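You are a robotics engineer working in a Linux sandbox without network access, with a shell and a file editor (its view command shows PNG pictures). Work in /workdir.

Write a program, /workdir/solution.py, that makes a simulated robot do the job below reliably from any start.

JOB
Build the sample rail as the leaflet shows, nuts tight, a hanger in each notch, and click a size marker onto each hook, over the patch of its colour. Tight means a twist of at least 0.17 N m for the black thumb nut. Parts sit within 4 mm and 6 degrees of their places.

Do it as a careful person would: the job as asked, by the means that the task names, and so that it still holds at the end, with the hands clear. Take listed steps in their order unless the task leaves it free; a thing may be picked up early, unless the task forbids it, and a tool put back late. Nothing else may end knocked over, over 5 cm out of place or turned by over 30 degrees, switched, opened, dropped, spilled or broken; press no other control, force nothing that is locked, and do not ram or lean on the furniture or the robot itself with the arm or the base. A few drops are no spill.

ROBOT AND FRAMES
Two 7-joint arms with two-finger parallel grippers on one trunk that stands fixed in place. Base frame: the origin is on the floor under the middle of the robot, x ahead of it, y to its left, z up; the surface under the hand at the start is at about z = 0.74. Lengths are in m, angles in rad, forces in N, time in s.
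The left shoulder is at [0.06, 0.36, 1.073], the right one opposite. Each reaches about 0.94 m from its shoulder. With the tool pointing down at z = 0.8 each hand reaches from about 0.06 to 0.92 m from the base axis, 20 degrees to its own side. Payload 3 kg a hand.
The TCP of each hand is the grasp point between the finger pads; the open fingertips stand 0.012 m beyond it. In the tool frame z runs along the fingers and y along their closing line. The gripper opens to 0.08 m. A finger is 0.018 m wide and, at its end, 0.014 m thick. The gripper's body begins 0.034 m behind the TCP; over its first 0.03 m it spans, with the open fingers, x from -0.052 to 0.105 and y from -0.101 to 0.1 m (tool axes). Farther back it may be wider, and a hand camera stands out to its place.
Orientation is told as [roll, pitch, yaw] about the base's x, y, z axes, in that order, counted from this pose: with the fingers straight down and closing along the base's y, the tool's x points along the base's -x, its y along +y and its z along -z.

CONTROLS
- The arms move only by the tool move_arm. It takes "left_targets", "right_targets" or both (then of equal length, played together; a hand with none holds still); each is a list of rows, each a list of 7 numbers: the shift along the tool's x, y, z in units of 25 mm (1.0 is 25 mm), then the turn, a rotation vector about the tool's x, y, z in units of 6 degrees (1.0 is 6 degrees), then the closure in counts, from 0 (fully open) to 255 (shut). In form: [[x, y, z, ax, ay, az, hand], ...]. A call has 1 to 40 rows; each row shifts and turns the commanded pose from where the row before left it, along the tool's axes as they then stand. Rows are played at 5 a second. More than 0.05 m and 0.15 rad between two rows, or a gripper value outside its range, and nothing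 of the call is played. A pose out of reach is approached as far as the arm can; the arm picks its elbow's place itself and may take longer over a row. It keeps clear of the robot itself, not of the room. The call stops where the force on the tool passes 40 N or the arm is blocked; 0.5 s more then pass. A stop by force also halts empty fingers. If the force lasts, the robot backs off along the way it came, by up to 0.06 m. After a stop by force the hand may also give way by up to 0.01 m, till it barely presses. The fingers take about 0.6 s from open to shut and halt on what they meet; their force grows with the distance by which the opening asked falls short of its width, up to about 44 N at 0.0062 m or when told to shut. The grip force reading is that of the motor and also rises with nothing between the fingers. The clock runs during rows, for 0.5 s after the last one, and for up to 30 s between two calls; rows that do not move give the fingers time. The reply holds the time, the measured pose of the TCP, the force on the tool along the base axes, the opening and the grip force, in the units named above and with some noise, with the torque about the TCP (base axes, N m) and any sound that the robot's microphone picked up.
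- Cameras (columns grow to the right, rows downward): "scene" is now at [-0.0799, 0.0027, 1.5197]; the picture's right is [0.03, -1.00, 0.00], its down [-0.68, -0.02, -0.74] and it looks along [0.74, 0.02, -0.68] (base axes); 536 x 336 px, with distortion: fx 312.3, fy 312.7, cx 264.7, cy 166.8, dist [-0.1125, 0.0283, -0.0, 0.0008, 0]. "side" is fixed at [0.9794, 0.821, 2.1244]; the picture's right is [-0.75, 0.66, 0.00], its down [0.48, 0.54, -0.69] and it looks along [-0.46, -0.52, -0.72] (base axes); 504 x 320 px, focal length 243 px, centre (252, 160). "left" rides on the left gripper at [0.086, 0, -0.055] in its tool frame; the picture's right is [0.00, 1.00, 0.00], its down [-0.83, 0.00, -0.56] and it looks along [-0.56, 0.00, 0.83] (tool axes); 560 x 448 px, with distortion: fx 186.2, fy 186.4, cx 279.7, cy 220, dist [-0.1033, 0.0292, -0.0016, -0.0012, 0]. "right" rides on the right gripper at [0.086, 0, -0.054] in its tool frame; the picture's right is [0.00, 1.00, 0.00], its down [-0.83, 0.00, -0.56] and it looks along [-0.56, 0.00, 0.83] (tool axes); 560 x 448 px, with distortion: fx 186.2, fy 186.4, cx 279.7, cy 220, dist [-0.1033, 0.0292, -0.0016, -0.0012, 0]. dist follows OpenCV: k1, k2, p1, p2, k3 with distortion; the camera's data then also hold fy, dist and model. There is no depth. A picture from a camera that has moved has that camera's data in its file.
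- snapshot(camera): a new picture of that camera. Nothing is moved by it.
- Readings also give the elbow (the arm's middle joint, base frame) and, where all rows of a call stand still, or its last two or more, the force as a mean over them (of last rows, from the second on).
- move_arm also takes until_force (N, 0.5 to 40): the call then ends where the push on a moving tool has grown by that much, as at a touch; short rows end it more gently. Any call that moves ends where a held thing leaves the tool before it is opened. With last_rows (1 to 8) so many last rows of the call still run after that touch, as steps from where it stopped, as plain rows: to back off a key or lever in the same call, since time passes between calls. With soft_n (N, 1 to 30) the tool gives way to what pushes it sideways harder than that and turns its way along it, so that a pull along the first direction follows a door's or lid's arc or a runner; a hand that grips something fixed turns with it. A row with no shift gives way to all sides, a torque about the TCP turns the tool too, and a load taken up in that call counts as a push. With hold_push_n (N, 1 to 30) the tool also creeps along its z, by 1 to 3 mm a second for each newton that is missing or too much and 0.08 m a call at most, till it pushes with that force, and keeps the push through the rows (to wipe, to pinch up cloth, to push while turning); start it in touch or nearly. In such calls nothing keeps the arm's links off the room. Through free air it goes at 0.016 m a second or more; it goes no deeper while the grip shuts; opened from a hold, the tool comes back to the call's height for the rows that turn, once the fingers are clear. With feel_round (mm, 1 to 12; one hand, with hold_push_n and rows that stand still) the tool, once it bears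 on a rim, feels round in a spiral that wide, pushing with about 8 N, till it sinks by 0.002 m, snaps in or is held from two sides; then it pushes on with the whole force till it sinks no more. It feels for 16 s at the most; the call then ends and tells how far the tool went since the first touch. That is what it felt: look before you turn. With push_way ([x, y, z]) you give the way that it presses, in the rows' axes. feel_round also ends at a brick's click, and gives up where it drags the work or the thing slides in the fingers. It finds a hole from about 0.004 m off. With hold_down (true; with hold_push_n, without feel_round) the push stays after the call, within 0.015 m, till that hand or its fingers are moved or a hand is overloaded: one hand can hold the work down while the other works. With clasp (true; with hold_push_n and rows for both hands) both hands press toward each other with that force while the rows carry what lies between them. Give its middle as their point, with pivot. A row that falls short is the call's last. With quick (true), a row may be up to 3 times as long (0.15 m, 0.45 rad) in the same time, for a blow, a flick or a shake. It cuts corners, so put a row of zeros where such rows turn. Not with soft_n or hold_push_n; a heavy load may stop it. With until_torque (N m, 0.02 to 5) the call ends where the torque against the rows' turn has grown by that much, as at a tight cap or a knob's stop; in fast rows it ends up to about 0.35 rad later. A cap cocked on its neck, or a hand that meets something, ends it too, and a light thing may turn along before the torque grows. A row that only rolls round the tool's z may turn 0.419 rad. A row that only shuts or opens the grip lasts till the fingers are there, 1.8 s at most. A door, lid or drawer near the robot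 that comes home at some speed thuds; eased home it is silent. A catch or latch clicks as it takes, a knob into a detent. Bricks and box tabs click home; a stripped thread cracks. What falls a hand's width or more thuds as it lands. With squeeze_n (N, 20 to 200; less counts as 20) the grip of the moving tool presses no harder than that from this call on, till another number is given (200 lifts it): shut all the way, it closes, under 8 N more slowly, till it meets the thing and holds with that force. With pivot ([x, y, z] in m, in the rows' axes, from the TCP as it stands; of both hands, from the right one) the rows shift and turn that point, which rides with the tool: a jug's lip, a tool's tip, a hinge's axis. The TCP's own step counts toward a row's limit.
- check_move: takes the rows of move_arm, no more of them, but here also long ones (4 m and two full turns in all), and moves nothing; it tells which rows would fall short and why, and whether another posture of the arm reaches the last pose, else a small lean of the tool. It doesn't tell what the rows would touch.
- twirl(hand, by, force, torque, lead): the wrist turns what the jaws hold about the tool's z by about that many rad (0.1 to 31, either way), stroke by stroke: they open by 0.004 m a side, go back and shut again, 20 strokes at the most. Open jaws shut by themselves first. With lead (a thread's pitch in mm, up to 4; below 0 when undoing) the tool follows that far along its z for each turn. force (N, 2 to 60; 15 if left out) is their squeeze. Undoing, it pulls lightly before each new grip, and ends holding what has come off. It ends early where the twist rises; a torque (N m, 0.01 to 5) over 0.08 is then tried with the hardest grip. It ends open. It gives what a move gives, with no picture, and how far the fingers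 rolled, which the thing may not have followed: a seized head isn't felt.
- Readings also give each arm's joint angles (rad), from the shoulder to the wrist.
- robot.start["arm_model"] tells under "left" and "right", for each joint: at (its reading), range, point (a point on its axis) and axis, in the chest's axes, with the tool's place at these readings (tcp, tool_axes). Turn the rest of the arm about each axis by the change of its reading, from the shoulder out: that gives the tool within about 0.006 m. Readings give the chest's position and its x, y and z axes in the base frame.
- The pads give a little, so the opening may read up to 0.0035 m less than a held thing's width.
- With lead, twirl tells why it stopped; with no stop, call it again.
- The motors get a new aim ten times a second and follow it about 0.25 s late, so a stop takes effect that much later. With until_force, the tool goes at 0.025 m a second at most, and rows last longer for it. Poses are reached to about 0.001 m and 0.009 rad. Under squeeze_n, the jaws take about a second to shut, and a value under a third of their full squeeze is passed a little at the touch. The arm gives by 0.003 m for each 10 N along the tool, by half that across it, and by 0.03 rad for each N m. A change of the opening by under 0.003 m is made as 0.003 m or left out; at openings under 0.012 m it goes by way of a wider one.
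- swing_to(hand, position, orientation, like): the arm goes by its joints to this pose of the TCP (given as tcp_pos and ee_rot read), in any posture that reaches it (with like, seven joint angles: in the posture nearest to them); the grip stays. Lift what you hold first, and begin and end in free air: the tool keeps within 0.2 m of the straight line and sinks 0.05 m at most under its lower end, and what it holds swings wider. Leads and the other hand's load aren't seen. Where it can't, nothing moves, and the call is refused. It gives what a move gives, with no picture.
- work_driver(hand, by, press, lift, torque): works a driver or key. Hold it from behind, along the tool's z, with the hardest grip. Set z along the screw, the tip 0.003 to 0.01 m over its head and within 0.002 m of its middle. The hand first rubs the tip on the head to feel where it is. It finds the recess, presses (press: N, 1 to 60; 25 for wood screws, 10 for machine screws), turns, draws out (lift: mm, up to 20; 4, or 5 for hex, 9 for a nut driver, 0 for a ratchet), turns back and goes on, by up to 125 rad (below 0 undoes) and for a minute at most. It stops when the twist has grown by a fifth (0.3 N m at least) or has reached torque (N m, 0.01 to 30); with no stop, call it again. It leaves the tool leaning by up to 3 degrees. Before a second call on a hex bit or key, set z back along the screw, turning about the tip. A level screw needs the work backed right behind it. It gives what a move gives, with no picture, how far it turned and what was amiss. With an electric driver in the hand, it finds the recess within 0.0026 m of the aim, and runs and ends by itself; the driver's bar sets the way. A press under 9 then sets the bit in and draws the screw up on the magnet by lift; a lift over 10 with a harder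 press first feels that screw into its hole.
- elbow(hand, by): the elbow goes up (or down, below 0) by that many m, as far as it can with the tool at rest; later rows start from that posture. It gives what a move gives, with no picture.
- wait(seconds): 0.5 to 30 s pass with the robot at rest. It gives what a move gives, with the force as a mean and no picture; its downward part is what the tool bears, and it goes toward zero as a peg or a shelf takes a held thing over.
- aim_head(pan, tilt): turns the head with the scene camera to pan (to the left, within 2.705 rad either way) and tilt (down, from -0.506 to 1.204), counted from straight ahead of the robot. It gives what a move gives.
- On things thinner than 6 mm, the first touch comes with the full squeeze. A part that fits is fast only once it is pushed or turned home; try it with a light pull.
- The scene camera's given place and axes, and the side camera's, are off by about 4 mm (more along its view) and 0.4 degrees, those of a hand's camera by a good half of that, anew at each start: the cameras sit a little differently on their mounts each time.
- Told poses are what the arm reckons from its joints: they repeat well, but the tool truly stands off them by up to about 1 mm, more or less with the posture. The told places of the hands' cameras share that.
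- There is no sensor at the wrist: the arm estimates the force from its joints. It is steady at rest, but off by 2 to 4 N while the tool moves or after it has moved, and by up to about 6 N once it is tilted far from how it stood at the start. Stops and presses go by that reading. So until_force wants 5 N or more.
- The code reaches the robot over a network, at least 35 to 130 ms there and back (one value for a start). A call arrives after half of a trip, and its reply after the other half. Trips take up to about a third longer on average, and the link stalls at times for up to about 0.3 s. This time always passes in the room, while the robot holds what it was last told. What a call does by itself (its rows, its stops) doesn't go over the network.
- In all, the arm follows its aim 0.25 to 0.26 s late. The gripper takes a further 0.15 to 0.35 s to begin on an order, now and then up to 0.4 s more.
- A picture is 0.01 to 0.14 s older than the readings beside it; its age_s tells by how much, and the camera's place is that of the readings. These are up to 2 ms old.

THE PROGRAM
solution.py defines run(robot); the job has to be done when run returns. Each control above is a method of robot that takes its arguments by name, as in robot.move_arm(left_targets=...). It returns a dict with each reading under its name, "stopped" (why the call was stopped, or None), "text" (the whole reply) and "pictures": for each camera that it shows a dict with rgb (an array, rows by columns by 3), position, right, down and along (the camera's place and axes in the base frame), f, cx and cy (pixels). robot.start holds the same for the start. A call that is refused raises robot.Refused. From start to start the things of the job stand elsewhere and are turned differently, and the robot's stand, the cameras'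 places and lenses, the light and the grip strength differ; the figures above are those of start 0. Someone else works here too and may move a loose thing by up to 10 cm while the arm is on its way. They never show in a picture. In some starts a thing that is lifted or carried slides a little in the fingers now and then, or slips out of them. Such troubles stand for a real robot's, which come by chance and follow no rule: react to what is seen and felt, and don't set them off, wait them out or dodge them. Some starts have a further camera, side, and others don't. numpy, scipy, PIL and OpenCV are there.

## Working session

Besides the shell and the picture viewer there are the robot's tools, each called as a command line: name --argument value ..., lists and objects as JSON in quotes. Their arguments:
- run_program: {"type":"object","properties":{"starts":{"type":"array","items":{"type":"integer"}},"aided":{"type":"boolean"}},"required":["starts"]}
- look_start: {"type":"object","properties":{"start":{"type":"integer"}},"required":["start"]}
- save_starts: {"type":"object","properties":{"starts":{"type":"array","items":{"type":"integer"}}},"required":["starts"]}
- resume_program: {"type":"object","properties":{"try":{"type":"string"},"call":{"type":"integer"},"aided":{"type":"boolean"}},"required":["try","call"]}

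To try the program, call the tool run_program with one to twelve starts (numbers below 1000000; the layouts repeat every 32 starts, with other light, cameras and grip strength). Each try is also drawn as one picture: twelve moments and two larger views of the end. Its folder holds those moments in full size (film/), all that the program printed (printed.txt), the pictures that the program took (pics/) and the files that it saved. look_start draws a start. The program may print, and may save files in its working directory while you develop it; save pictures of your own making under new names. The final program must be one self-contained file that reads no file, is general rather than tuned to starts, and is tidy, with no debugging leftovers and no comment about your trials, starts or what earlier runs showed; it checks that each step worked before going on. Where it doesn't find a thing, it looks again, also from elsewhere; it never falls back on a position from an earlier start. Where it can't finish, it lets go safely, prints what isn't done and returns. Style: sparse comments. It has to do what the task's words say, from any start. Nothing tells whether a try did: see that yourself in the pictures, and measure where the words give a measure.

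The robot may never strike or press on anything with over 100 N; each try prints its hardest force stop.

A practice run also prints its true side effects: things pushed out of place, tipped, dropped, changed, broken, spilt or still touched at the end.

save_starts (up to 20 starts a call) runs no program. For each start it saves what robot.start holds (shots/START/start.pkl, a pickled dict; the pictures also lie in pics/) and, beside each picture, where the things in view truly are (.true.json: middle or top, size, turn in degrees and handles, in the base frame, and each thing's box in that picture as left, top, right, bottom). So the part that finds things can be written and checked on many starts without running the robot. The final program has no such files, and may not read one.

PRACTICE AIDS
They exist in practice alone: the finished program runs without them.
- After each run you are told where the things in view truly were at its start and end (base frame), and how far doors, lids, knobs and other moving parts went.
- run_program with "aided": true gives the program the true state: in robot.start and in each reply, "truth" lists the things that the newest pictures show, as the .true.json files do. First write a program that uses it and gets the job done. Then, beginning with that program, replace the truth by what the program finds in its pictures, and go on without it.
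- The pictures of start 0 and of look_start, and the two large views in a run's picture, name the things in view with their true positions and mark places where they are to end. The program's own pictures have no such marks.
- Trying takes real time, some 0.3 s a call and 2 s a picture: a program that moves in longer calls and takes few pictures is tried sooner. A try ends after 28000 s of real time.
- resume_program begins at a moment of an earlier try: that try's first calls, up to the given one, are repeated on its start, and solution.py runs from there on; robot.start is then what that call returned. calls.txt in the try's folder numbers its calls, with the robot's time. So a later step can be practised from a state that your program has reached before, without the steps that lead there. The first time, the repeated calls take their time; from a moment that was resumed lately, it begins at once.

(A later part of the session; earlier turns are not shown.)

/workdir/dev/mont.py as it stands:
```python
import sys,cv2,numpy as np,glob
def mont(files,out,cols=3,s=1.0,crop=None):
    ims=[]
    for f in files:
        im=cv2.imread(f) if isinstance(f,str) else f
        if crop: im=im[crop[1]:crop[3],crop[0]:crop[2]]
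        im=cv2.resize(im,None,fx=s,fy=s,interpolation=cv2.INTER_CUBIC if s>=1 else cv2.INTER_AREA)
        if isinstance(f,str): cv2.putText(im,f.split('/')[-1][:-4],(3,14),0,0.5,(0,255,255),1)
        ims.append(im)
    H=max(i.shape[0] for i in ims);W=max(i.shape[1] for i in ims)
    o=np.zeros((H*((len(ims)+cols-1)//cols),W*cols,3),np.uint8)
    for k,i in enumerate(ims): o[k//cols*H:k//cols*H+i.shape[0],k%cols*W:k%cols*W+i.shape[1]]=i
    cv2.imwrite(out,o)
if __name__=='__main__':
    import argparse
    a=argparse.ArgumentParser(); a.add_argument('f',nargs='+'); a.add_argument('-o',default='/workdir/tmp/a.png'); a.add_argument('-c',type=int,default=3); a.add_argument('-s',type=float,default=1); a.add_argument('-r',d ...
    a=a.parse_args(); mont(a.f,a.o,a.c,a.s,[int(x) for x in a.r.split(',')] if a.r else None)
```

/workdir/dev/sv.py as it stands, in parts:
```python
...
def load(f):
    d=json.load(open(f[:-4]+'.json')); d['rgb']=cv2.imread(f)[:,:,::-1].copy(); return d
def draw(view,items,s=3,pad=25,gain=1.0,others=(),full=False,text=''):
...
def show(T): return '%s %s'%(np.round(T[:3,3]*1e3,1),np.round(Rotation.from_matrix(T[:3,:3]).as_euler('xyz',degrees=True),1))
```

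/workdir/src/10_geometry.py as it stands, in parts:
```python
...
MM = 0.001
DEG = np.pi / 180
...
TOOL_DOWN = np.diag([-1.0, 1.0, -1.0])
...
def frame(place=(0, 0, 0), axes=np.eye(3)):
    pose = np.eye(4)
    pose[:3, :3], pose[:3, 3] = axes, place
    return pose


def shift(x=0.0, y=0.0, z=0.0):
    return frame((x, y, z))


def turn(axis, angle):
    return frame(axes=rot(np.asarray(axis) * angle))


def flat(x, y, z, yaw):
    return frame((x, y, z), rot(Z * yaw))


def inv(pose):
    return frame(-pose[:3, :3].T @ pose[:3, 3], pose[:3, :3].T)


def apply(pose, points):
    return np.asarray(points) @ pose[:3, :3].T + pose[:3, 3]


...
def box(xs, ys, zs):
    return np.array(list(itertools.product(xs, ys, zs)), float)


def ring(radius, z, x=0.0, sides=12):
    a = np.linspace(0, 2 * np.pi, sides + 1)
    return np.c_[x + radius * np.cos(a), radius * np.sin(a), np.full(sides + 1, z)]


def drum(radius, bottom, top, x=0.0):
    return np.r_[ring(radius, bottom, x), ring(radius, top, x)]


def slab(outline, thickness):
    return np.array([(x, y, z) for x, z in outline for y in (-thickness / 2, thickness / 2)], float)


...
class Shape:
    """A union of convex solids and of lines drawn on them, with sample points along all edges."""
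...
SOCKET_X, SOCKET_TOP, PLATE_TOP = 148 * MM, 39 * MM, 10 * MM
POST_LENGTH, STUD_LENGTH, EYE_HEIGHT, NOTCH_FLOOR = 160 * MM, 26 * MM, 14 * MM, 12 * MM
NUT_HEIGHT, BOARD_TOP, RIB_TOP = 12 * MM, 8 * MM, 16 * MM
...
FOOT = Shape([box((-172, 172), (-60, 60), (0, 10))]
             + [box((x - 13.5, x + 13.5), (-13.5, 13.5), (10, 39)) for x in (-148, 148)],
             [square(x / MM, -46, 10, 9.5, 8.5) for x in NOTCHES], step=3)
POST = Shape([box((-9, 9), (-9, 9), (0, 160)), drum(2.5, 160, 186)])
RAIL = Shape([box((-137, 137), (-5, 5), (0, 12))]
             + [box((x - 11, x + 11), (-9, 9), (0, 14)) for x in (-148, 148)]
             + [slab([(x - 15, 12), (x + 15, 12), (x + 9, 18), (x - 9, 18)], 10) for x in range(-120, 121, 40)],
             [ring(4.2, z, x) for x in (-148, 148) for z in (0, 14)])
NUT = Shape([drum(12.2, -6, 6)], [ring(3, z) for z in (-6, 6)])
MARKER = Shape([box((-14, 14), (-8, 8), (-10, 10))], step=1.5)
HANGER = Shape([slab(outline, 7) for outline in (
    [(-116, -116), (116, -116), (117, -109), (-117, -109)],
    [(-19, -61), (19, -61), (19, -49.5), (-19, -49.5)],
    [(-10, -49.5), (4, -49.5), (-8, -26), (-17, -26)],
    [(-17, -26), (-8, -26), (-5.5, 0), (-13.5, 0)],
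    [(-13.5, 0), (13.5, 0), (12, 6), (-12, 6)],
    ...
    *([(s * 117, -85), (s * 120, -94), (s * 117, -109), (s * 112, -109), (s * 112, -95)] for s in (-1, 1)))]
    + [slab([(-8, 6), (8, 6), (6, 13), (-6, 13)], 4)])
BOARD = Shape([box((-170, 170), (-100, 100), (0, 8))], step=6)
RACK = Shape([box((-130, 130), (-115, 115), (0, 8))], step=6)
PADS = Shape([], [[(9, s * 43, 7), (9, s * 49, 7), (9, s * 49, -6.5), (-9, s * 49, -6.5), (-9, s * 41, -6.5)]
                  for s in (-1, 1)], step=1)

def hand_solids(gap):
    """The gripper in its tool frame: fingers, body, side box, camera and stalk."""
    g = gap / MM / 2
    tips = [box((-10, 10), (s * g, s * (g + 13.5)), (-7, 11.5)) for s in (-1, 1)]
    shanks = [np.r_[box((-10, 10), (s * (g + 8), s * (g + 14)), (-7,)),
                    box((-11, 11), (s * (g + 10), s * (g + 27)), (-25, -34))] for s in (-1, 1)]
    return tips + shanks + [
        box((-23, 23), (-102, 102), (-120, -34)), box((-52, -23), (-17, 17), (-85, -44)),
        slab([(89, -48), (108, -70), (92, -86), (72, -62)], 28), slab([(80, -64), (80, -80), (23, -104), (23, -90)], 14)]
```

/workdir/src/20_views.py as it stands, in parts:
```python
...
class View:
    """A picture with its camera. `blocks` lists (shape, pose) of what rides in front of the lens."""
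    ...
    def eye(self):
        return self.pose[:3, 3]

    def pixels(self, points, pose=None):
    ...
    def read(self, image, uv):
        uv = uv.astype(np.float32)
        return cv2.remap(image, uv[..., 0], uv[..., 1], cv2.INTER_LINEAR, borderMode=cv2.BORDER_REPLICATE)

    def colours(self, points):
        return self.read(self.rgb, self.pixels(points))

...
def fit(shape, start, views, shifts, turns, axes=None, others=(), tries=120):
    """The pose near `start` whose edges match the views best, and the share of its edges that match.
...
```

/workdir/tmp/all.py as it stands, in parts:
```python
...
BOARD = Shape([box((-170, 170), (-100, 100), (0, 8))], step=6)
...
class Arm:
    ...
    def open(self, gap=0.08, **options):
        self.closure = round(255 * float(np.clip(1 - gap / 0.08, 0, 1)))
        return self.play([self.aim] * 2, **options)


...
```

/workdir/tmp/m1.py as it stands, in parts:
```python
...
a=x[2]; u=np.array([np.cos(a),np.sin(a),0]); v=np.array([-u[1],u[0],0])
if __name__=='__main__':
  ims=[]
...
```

View /workdir/tmp/a.png

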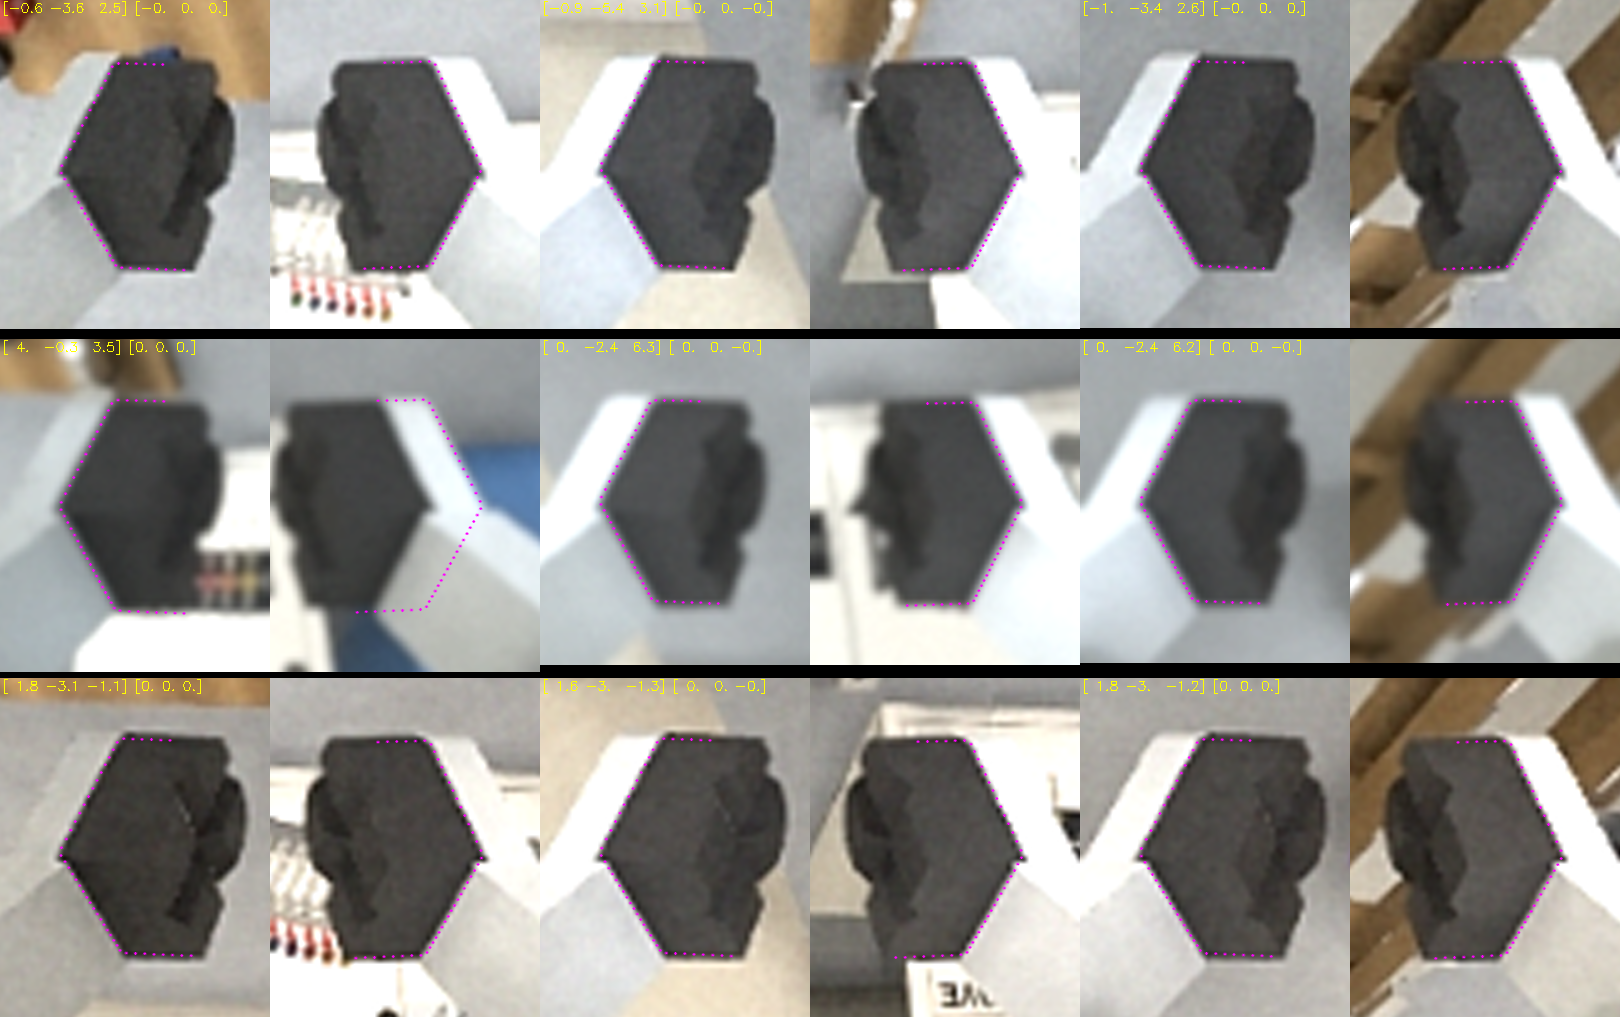

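```bash
cd /workdir
cat > src/25_finding.py <<'E'


# ---------------------------------------------------------------- finding things

def camera_mount(pictures, lens):
    """How a hand's camera sits off its told place, from the open finger pads in its pictures."""
    still = dict(pictures[0], position=lens[:3, 3], right=lens[:3, 0], down=lens[:3, 1], along=lens[:3, 2],
                 rgb=np.median([p['rgb'] for p in pictures], axis=0))
    view = View(still)
    pad = view.colours(np.array([[(4 * MM, y, -3 * MM) for y in (-45 * MM, 45 * MM)]])).mean()
    rough, _ = fit(PADS, np.eye(4), [View(dict(still, rgb=np.minimum(still['rgb'], 1.5 * pad + 10)))], 3, 0)
    exact, _ = fit(PADS, rough, [view], 0.5, 0)
    return frame(lens[:3, :3].T @ (PAD_CENTRE - exact[:3, 3]))
E
sed -i 's/^PADS = /PAD_CENTRE = np.array([1.25, 0, 0.9]) * MM\nPADS = /' src/10_geometry.py
cat > dev/sd.py <<'E'
"""survey data"""
from sv import *
IDS=[0,3,4,5,7,10,11,20,25,26]
_H={}
def handshape(g):
    k=round(g*500)
    if k not in _H: _H[k]=Shape(hand_solids(k/500),step=5)
    return _H[k]
def tcp(s,h): return frame(s[h+'_tcp_pos'],Rotation.from_euler('xyz',s[h+'_ee_rot']).as_matrix()@TOOL_DOWN)
def survey(i):
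    d=pickle.load(open(f'/workdir/runs/014_start{i}/survey.pkl','rb')); sh=d['shots']; mounts={}; lens={}
    for h in('left','right'):
        p=d['start']['pictures'][h]; lens[h]=inv(tcp(d['start'],h))@View(p).told
        mounts[h]=camera_mount([p]+[s['pic'] for s in sh if s['side']==h][:2],lens[h])
    views=[View(s['pic'],mounts[s['side']],[(handshape(s['gap']),View(s['pic']).told@inv(lens[s['side']]))]) if s['side']!='scene' else View(s['pic']) for s in sh]
    T={}
    for s in sh:
        for t in s['truth']: T[(t['name'],tuple(np.round(t['centre'],2)))]=t
    return d,views,list(T.values()),mounts
def named(T,n): return [t for t in T if n in t['name']]
E
cat > tmp/s2.py <<'E'
import sys; sys.path.insert(0,'/workdir/dev')
from sd import *
out=[]
for i in range(32):
  s=pickle.load(open(f'shots/{i}/start.pkl','rb'))
  for h in('left','right'):
    p=s['pictures'][h]; lens=inv(tcp(s,h))@View(p).told; out.append(camera_mount([p],lens)[:3,3]*1e3)
out=np.array(out); print(out.mean(0),out.std(0),show(lens))
for i in IDS:
    d,views,T,m=survey(i); t=named(T,'foot')[0]; F=flat(*t['centre'][:2],0.74,t['yaw']*DEG); r=[]
    for vs in (views[1:3],views[3:5]):
        G,sc=fit(FOOT,F,vs,(3,3,2),(0,0,2)); r+=[np.round((G-F)[:3,3]*1e3,1),round(sc,2)]
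    t=named(T,'post')[1]; L=flat(*t['centre'],(t['yaw']+90)*DEG)@turn(Y,np.pi/2)@shift(z=-0.093); G,sc=fit(POST,L,views[5:],(2,2,2),(0,0,2))
    print(i,np.round(m['right'][:3,3]*1e3,1),np.round(out[2*i+1],1),*r,np.round((apply(G,POST.middle)-apply(L,POST.middle))*1e3,1),round(sc,2))
E
python tmp/s2.py
```

```text
[-0.0303 -0.0437 -0.151 ] [1.4913 1.469  2.7459] [ 85.9  -0.4 -55.6] [-34.2  -0.1  90. ]
0 [ 2.6  0.  -2.3] [ 2.6  0.  -2.3] [0. 0. 0.] 0.0 [0. 0. 0.] 0.0 [0. 0. 0.] 0.0
3 [ 3.8 -0.6 -2.9] [ 3.8 -0.6 -2.9] [0. 0. 0.] 0.0 [0. 0. 0.] 0.0 [0. 0. 0.] 0.0
4 [-0.   0.   1.9] [-0.   0.   1.9] [0. 0. 0.] 0.0 [0. 0. 0.] 0.0 [0. 0. 0.] 0.0
5 [-2.6  1.6 -4.8] [-2.6  1.7 -4.9] [-1.2 -1.  -2.4] 0.68 [0. 0. 0.] 0.0 [0. 0. 0.] 0.0
7 [ 3.1 -0.8  2. ] [ 3.1 -0.8  2. ] [0. 0. 0.] 0.0 [0. 0. 0.] 0.0 [0. 0. 0.] 0.0
10 [ 2.8  1.9 -5.3] [ 2.8  1.9 -5.3] [0. 0. 0.] 0.0 [0. 0. 0.] 0.0 [0. 0. 0.] 0.0
11 [ 0.6  0.6 -1.7] [ 0.6  0.5 -1.7] [0. 0. 0.] 0.0 [0. 0. 0.] 0.0 [0. 0. 0.] 0.0
20 [ 1.   0.1 -0.5] [ 1.   0.1 -0.5] [0. 0. 0.] 0.0 [0. 0. 0.] 0.0 [0. 0. 0.] 0.0
25 [ 2.   0.  -1.9] [ 2.   0.1 -1.9] [0. 0. 0.] 0.0 [0. 0. 0.] 0.0 [0. 0. 0.] 0.0
26 [ 0.3 -3.1 -0.7] [ 0.3 -3.1 -0.7] [0. 0. 0.] 0.0 [0. 0. 0.] 0.0 [0. 0. 0.] 0.0
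```

```bash
cd /workdir && python - <<'E'
p='src/10_geometry.py'; s=open(p).read()
s=s[:s.index('def hand_solids(gap):')].rstrip()+'''
FINGER = Shape([box((-10, 10), (0, 13.5), (-7, 11.5)),
                np.r_[box((-10, 10), (8, 14), (-7,)), box((-11, 11), (10, 27), (-25, -34))]])
PALM = Shape([box((-23, 23), (-102, 102), (-120, -34)), box((-52, -23), (-17, 17), (-85, -44)),
              drum(45, -260, -120)], step=5)
CAMERA = Shape([slab([(89, -48), (108, -70), (92, -86), (72, -62)], 28),
                slab([(80, -64), (80, -80), (23, -104), (23, -90)], 14)], step=4)


def gripper(pose, gap):
    """The gripper's pieces with their poses; the camera comes last."""
    return [(FINGER, pose @ shift(y=gap / 2)), (FINGER, pose @ turn(Z, np.pi) @ shift(y=gap / 2)),
            (PALM, pose), (CAMERA, pose)]
'''
open(p,'w').write(s)
p='dev/sd.py'; s=open(p).read()
s=s.replace("[(handshape(s['gap']),View(s['pic']).told@inv(lens[s['side']]))]","gripper(View(s['pic']).told@inv(lens[s['side']]),s['gap'])[:-1]")
s=s[:s.index('_H={}')]+s[s.index('def tcp('):]
open(p,'w').write(s)
E
python tmp/s2.py
```

```text
[-0.0303 -0.0437 -0.151 ] [1.4913 1.469  2.7459] [ 85.9  -0.4 -55.6] [-34.2  -0.1  90. ]
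0 [ 2.6  0.  -2.3] [ 2.6  0.  -2.3] [-1.2 -0.3 -3.7] 0.78 [-1.4 -1.7 -2.3] 0.64 [-1.   0.1 -1.1] 0.81
3 [ 3.8 -0.6 -2.9] [ 3.8 -0.6 -2.9] [ 1.4 -0.9 -1.7] 0.73 [-0.2  0.3 -1.2] 0.69 [-1.   0.3  0.3] 0.78
4 [-0.   0.   1.9] [-0.   0.   1.9] [-1.4 -0.4 -1.7] 0.7 [-0.3 -1.2 -2.1] 0.6 [-1.1  0.4 -0.2] 0.69
5 [-2.6  1.6 -4.8] [-2.6  1.7 -4.9] [-1.2 -1.  -2.4] 0.68 [-3.1 -1.   0.7] 0.71 [-1.7  0.6 -1.2] 0.74
7 [ 3.1 -0.8  2. ] [ 3.1 -0.8  2. ] [-2.3 -2.  -1.5] 0.65 [ 1.  -2.5 -2.8] 0.66 [-0.5 -1.5 -0.1] 0.77
10 [ 2.8  1.9 -5.3] [ 2.8  1.9 -5.3] [ 0.2 -1.   1.1] 0.71 [-2.7  0.3 -1.4] 0.76 [-2.  -0.2 -0.5] 0.8
11 [ 0.6  0.6 -1.7] [ 0.6  0.5 -1.7] [-0.8 -2.  -0.4] 0.75 [-2.6  1.3 -1.6] 0.65 [-1.   0.8 -0.7] 0.74
20 [ 1.   0.1 -0.5] [ 1.   0.1 -0.5] [-1.  -1.8 -1.4] 0.77 [-1.2 -1.   1.8] 0.65 [-0.9  0.8 -0.3] 0.79
25 [ 2.   0.  -1.9] [ 2.   0.1 -1.9] [-1.6 -1.8 -0.6] 0.83 [ 0.  -1.1 -1.8] 0.79 [-0.9 -0.9 -0.2] 0.77
26 [ 0.3 -3.1 -0.7] [ 0.3 -3.1 -0.7] [-0.9 -0.7 -1.5] 0.72 [-2.2  0.9 -1.8] 0.58 [-1.9 -0.2 -0.7] 0.78
```

```bash
cd /workdir && cat > tmp/s4.py <<'E'
import sys; sys.path.insert(0,'/workdir/dev')
from sd import *
def rect(v,P,xr,yr,res,gain=1.3,grid=20):
    xs=np.arange(xr[0],xr[1],res); ys=np.arange(yr[1],yr[0],-res)
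    pts=np.stack([*np.meshgrid(xs,ys),np.zeros((len(ys),len(xs)))],-1)*MM
    im=np.clip(v.colours(apply(P,pts))[:,:,::-1]*gain,0,255).astype(np.uint8).copy()
    for x in range(int(np.ceil(xr[0]/grid))*grid,xr[1],grid):
        u=int((x-xr[0])/res); cv2.putText(im,str(x),(u-10,10),0,0.3,(0,255,255),1)
        for y in range(int(np.ceil(yr[0]/grid))*grid,yr[1],grid):
            w=int((yr[1]-y)/res); cv2.circle(im,(u,w),1,(255,0,255),-1); cv2.putText(im,str(y),(0,w+3),0,0.3,(0,255,255),1)
    return im
if __name__=='__main__':
    ims=[]
    for i in (0,25):
        d,views,T,m=survey(i); t=max(named(T,'post'),key=lambda t:t['centre'][1])
        B=flat(*t['centre'][:2],0.74,(t['yaw']+90)*DEG)@shift(0.042,-0.032)
        G,sc=fit(BOARD,B,views[3:],(5,5,0),(0,0,2)); print(show(inv(B)@G),sc)
        for k in (5,8): ims.append(rect(views[k],G@shift(z=0.016),(-190,190),(-120,130),0.45))
    mont(ims,'tmp/a.png',2)
E
python tmp/s4.py
```

```text
[ 3.6 -4.7  0. ] [ 0.  0. -0.] 0.42268310879247245
[ 4.2 -4.5  0. ] [ 0.   0.  -0.2] 0.5249336819235135
```

View /workdir/tmp/a.png

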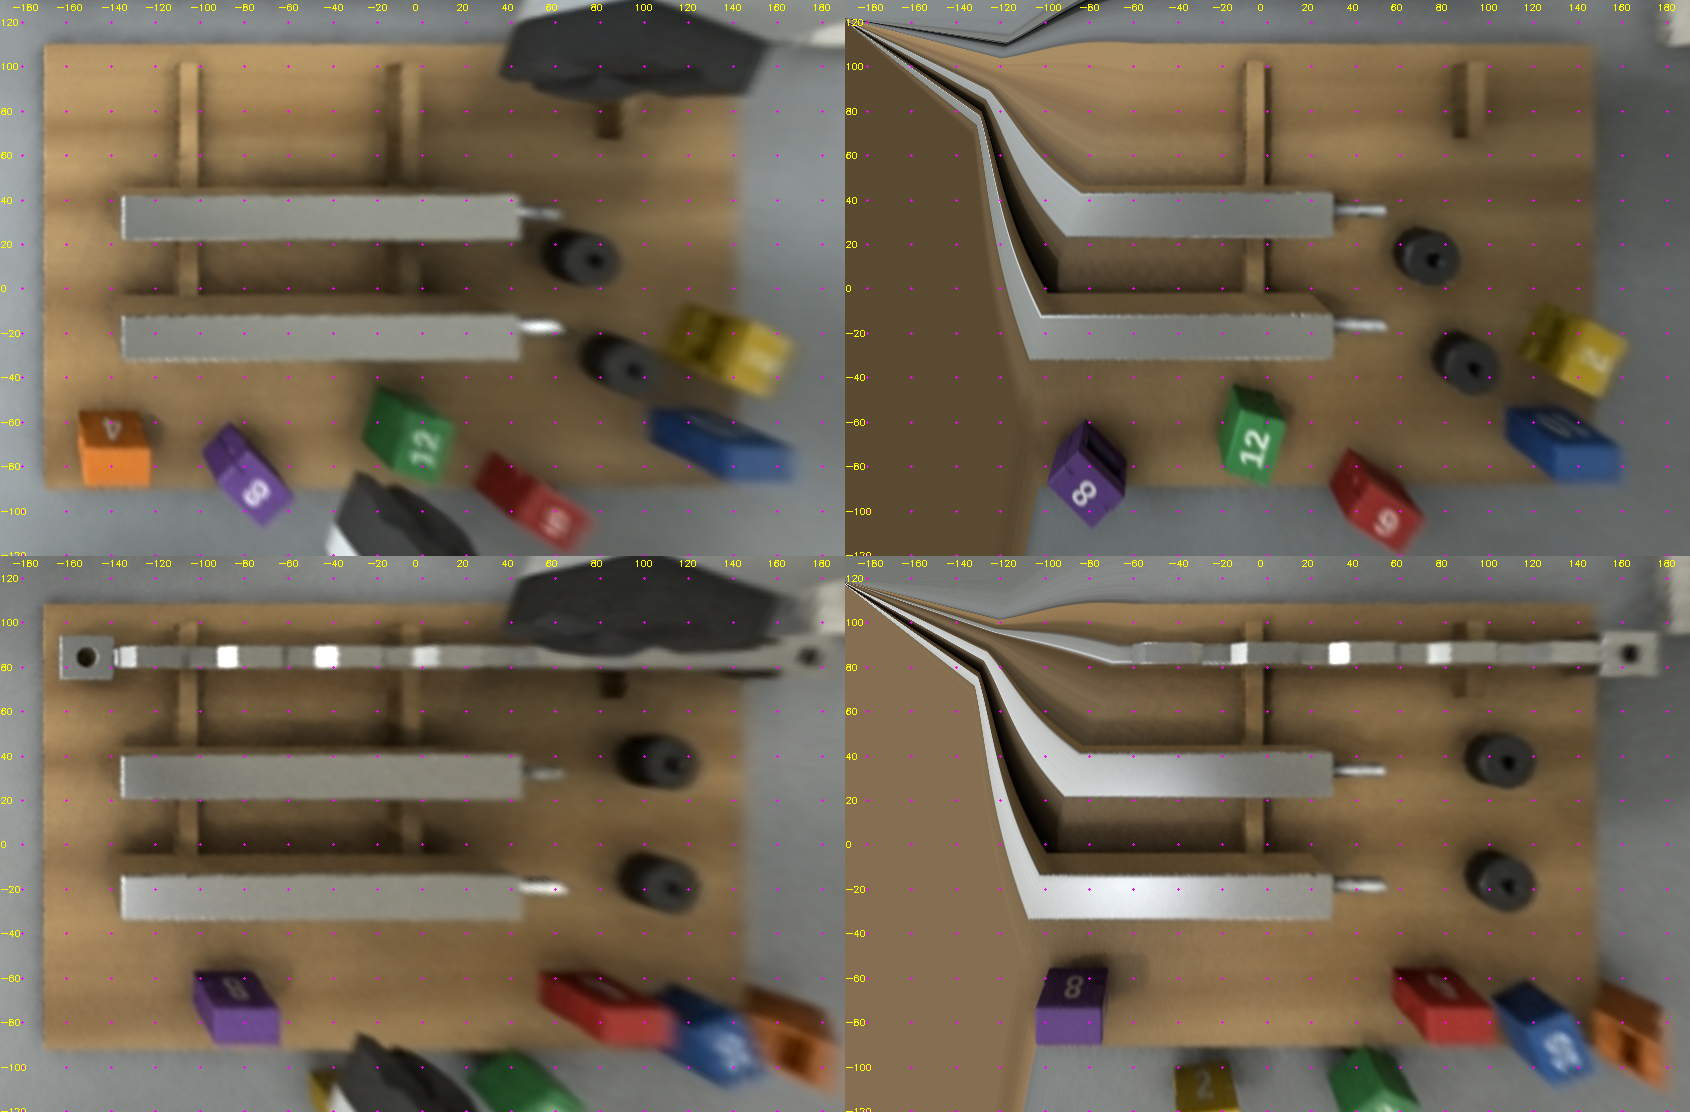

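```bash
cd /workdir && cat > tmp/s5.py <<'E'
import sys; sys.path.insert(0,'/workdir/dev')
from s4 import *
D={i:survey(i) for i in (0,7,25,11)}
def sides(P,views,hx,hy,z,sp=8):
    r=[]
    for a,b,ax in(((-hx,-hy),(-hx,hy),0),((hx,-hy),(hx,hy),0),((-hx,-hy),(hx,-hy),1),((-hx,hy),(hx,hy),1)):
        S=Shape([],[[(*a,z),(*b,z)]]); s=[0,0,0]; s[ax]=sp
        G,sc=fit(S,P,views,s,0,axes=P); r.append(a[ax]+(inv(P)@G)[ax,3]*1e3)
    return np.round(r,1)
ims=[]
for i,(d,views,T,m) in D.items():
    t=max(named(T,'post'),key=lambda t:t['centre'][1])
    B=flat(*t['centre'][:2],0.74,(t['yaw']+90)*DEG)@shift(0.037,-0.028)
    print('board',sides(B,views[3:],164,104,8,4))
    H=named(T,'small'); R=flat(*np.mean([h['centre'] for h in H],0)[:2],0.74,np.median([h['yaw'] for h in H])*DEG)
    print('rack',sides(R,views[1:3],130,115,8,5),len(H))
    if i in(7,25):
        ims.append(rect(views[1],R@shift(z=0.008),(-160,160),(-140,140),0.6)); ims.append(rect(views[2],R@shift(z=0.008),(-160,160),(-140,140),0.6))
        ims.append(cv2.resize(d['shots'][0]['pic']['rgb'][30:200,150:330,::-1],None,fx=2.8,fy=2.8,interpolation=cv2.INTER_CUBIC))
mont(ims,'tmp/a.png',3)
E
python tmp/s5.py
```

```text
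board [-161.5  166.8 -107.6  103.4]
rack [-126.9  123.4 -113.9  110.5] 6
board [-160.5  171.  -108.8  101.9]
rack [-127.9  122.1 -116.4  112.9] 6
board [-160.9  169.4 -108.   102.4]
rack [-125.9  124.6 -111.9  110.1] 6
board [-161.5  167.9 -106.6  104.5]
rack [-127.1  124.1 -112.9  108. ] 6
```

View /workdir/tmp/a.png

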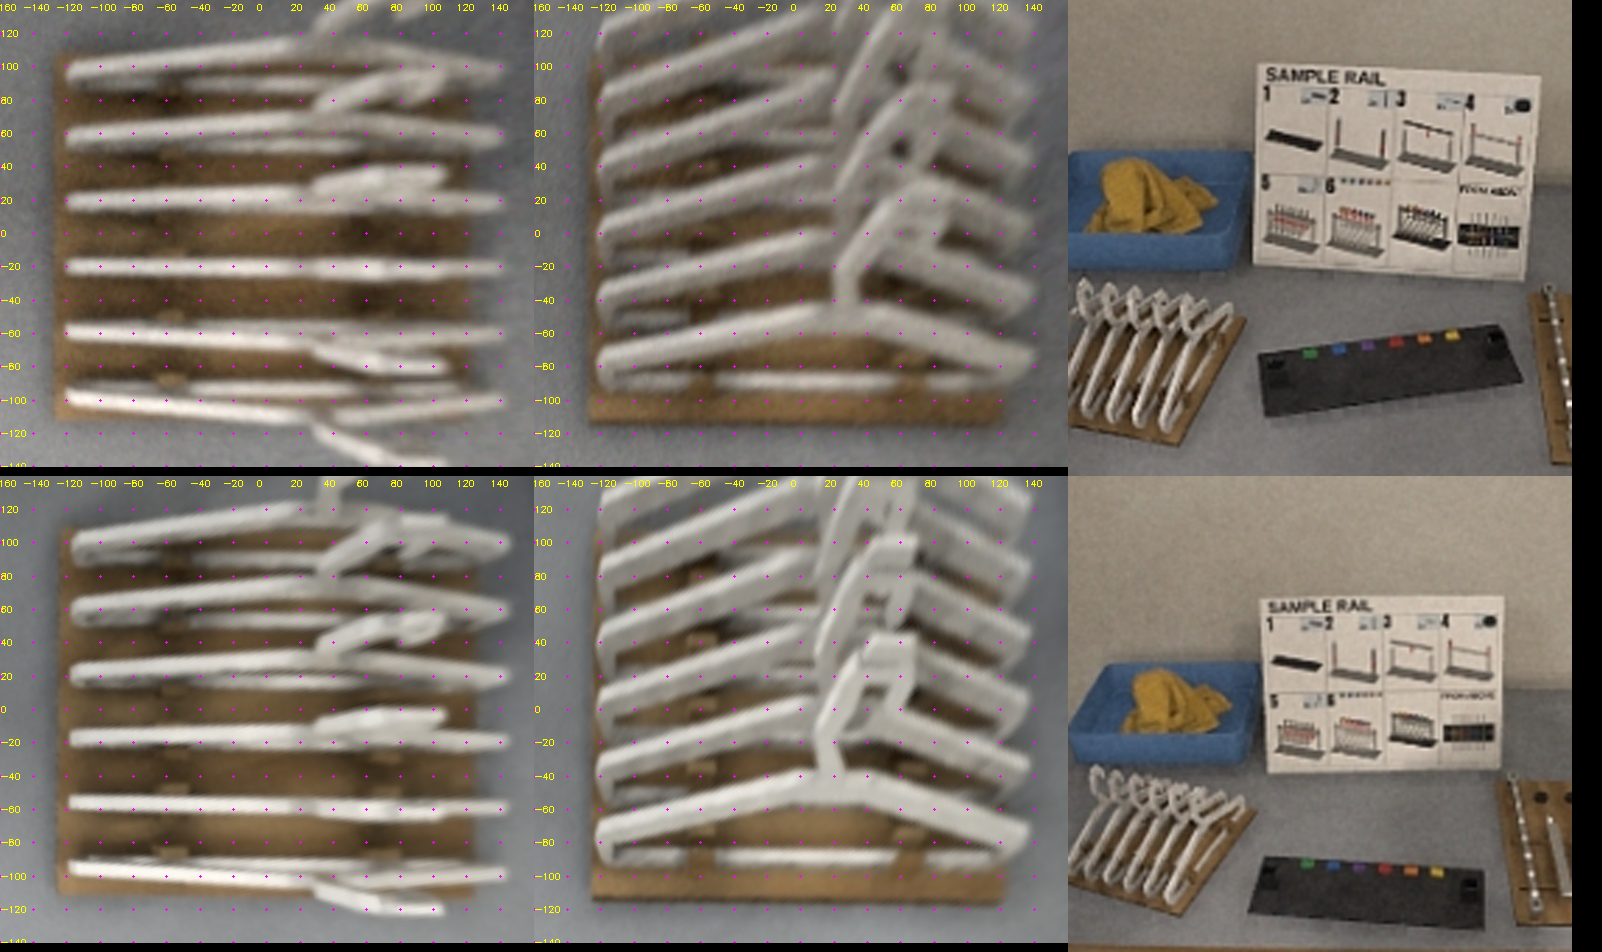

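```bash
cd /workdir && cat > tmp/s6.py <<'E'
import sys; sys.path.insert(0,'/workdir/dev')
from sd import *
for i,c,oy in((7,[(1257,64),(1541,76),(1524,281),(1254,265)],0),(25,[(1258,599),(1504,596),(1501,769),(1268,772)],476)):
    d,views,T,m=survey(i); v=views[0]
    uv=(np.array(c,float)-(1068,oy)+0.5)/2.8-0.5+(150,30)
    def P(p): return apply(flat(p[0],p[1],0.74,p[2])@turn(Y,p[3]),[(0,p[4],p[5]),(0,-p[4],p[5]),(0,-p[4],0),(0,p[4],0)])
    r=least_squares(lambda p:(v.pixels(P(p))-uv).ravel(),[1,0,0,0.3,0.2,0.28]); print(r.x,r.x[3]/DEG,r.cost)
# rail close views
d,views,T,m=survey(25); t=named(T,'notched')[0]; print(t)
ims=[]
for k in (5,8,7): ims.append(cv2.resize(np.clip(views[k].rgb[:330,:,::-1]*1.2,0,255).astype(np.uint8)[:,[slice(200,400),slice(260,460),slice(300,500)][len(ims)]],None,fx=2.6,fy=2.6,interpolation=cv2.INTER_CUBIC))
mont(ims,'tmp/a.png',3)
E
python tmp/s6.py; ls runs/012_start25/pics | head -30 | tr '\n' ' '
```

```text
[ 0.99    0.0462 -0.0656  0.4931  0.2127  0.3052] 28.25277594255265 0.004880590443705909
[0.9413 0.0239 0.0395 0.4933 0.2105 0.2991] 28.265730794218282 0.09131031612168919
{'name': 'notched rail', 'centre': [0.755, -0.202, 0.765], 'size': [0.318, 0.018, 0.018], 'yaw': 0.0, 'tilt': 0, 'foot_top_z': [0.756, 0.774]}
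118_right.json 118_right.png 121_right.json 121_right.png 126_left.json 126_left.png 128_left.json 128_left.png 136_left.json 136_left.png 143_left.json 143_left.png 148_left.json 148_left.png 154_left.json 154_left.png 159_left.json 159_left.png 161_left.json 161_left.png 164_left.json 164_left.png 173_left.json 173_left.png 180_left.json 180_left.png 185_left.json 185_left.png 191_left.json 191_left.png 
```

```bash
cd /workdir && python - <<'E'
p='src/10_geometry.py'; s=open(p).read()
s=s.replace("NOTCH_FLOOR = 160 * MM, 26 * MM, 14 * MM, 12 * MM","NOTCH_FLOOR = 160 * MM, 26 * MM, 14 * MM, 14 * MM")
a=s.index('RAIL = Shape'); b=s.index('NUT = Shape')
s=s[:a]+'''RAIL = Shape([box((-137, 137), (-4.2, 4.2), (0, 14))]
             + [box((x - 11, x + 11), (-9, 9), (0, 14)) for x in (-148, 148)]
             + [slab([(x - 15, 14), (x + 15, 14), (x + 10, 18), (x - 10, 18)], 8.4) for x in range(-120, 121, 40)],
             [ring(4.2, z, x) for x in (-148, 148) for z in (0, 14)])
'''+s[b:]
s=s.replace("(-6, 13)], 4)]","(-6, 13)], 3)]")
a=s.index('BOARD = Shape'); b=s.index('PAD_CENTRE')
s=s[:a]+'''BOARD = Shape([box((-165, 165), (-105, 105), (0, 8))]
              + [box((x - 4, x + 4), (y, 95), (8, 16)) for x, y in ((-100, -42), (0, -42), (100, 61))], step=4)
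RACK = Shape([box((-125, 125), (-111, 111), (0, 8))], step=6)
LEAFLET = Shape([box((0, 3), (-211, 211), (0, 300))], step=8)
'''+s[b:]
open(p,'w').write(s)
E
cat > tmp/s7.py <<'E'
import sys; sys.path.insert(0,'/workdir/dev')
from sd import *
d,views,T,m=survey(25); ims=[]
R=flat(0.6502,0.0387,0.909,(90-4.2)*DEG)
vs=[View(load(f'runs/012_start25/pics/{n}.png'),m[n[4:]]) for n in('126_left','118_right','154_left')]
G,sc=fit(RAIL,R,vs,2,(1,0.5,1)); print(show(G),sc)
ims.append(draw(vs[0],[(RAIL,G)],3,10,1.2)[:500])
H=flat(0.6502,0.0387,0.924,-4.2*DEG)@shift(y=-0.1)
for n in ('159_left','164_left'):
    v=View(load(f'runs/012_start25/pics/{n}.png'),m['left']); K,sc=fit(HANGER,H,[v],3,(2,2,2),axes=H); print(show(K),sc)
    ims.append(draw(v,[(HANGER,K),(RAIL,G)],4,10,1.2,full=True)[600:1400,750:1500])
ims=[ims[0],np.hstack(ims[1:])]
mont(ims,'tmp/a.png',1)
E
python tmp/s7.py
```

```text
[651.2  39.1 908.2] [-0.7  0.2 85.1] 0.46348243714954895
[642.  -62.  927.3] [-0.7  0.7 -4.3] 0.7276375977084772
[641.5 -62.1 926.4] [ 1.2 -0.1 -4.7] 0.809225492705559
```

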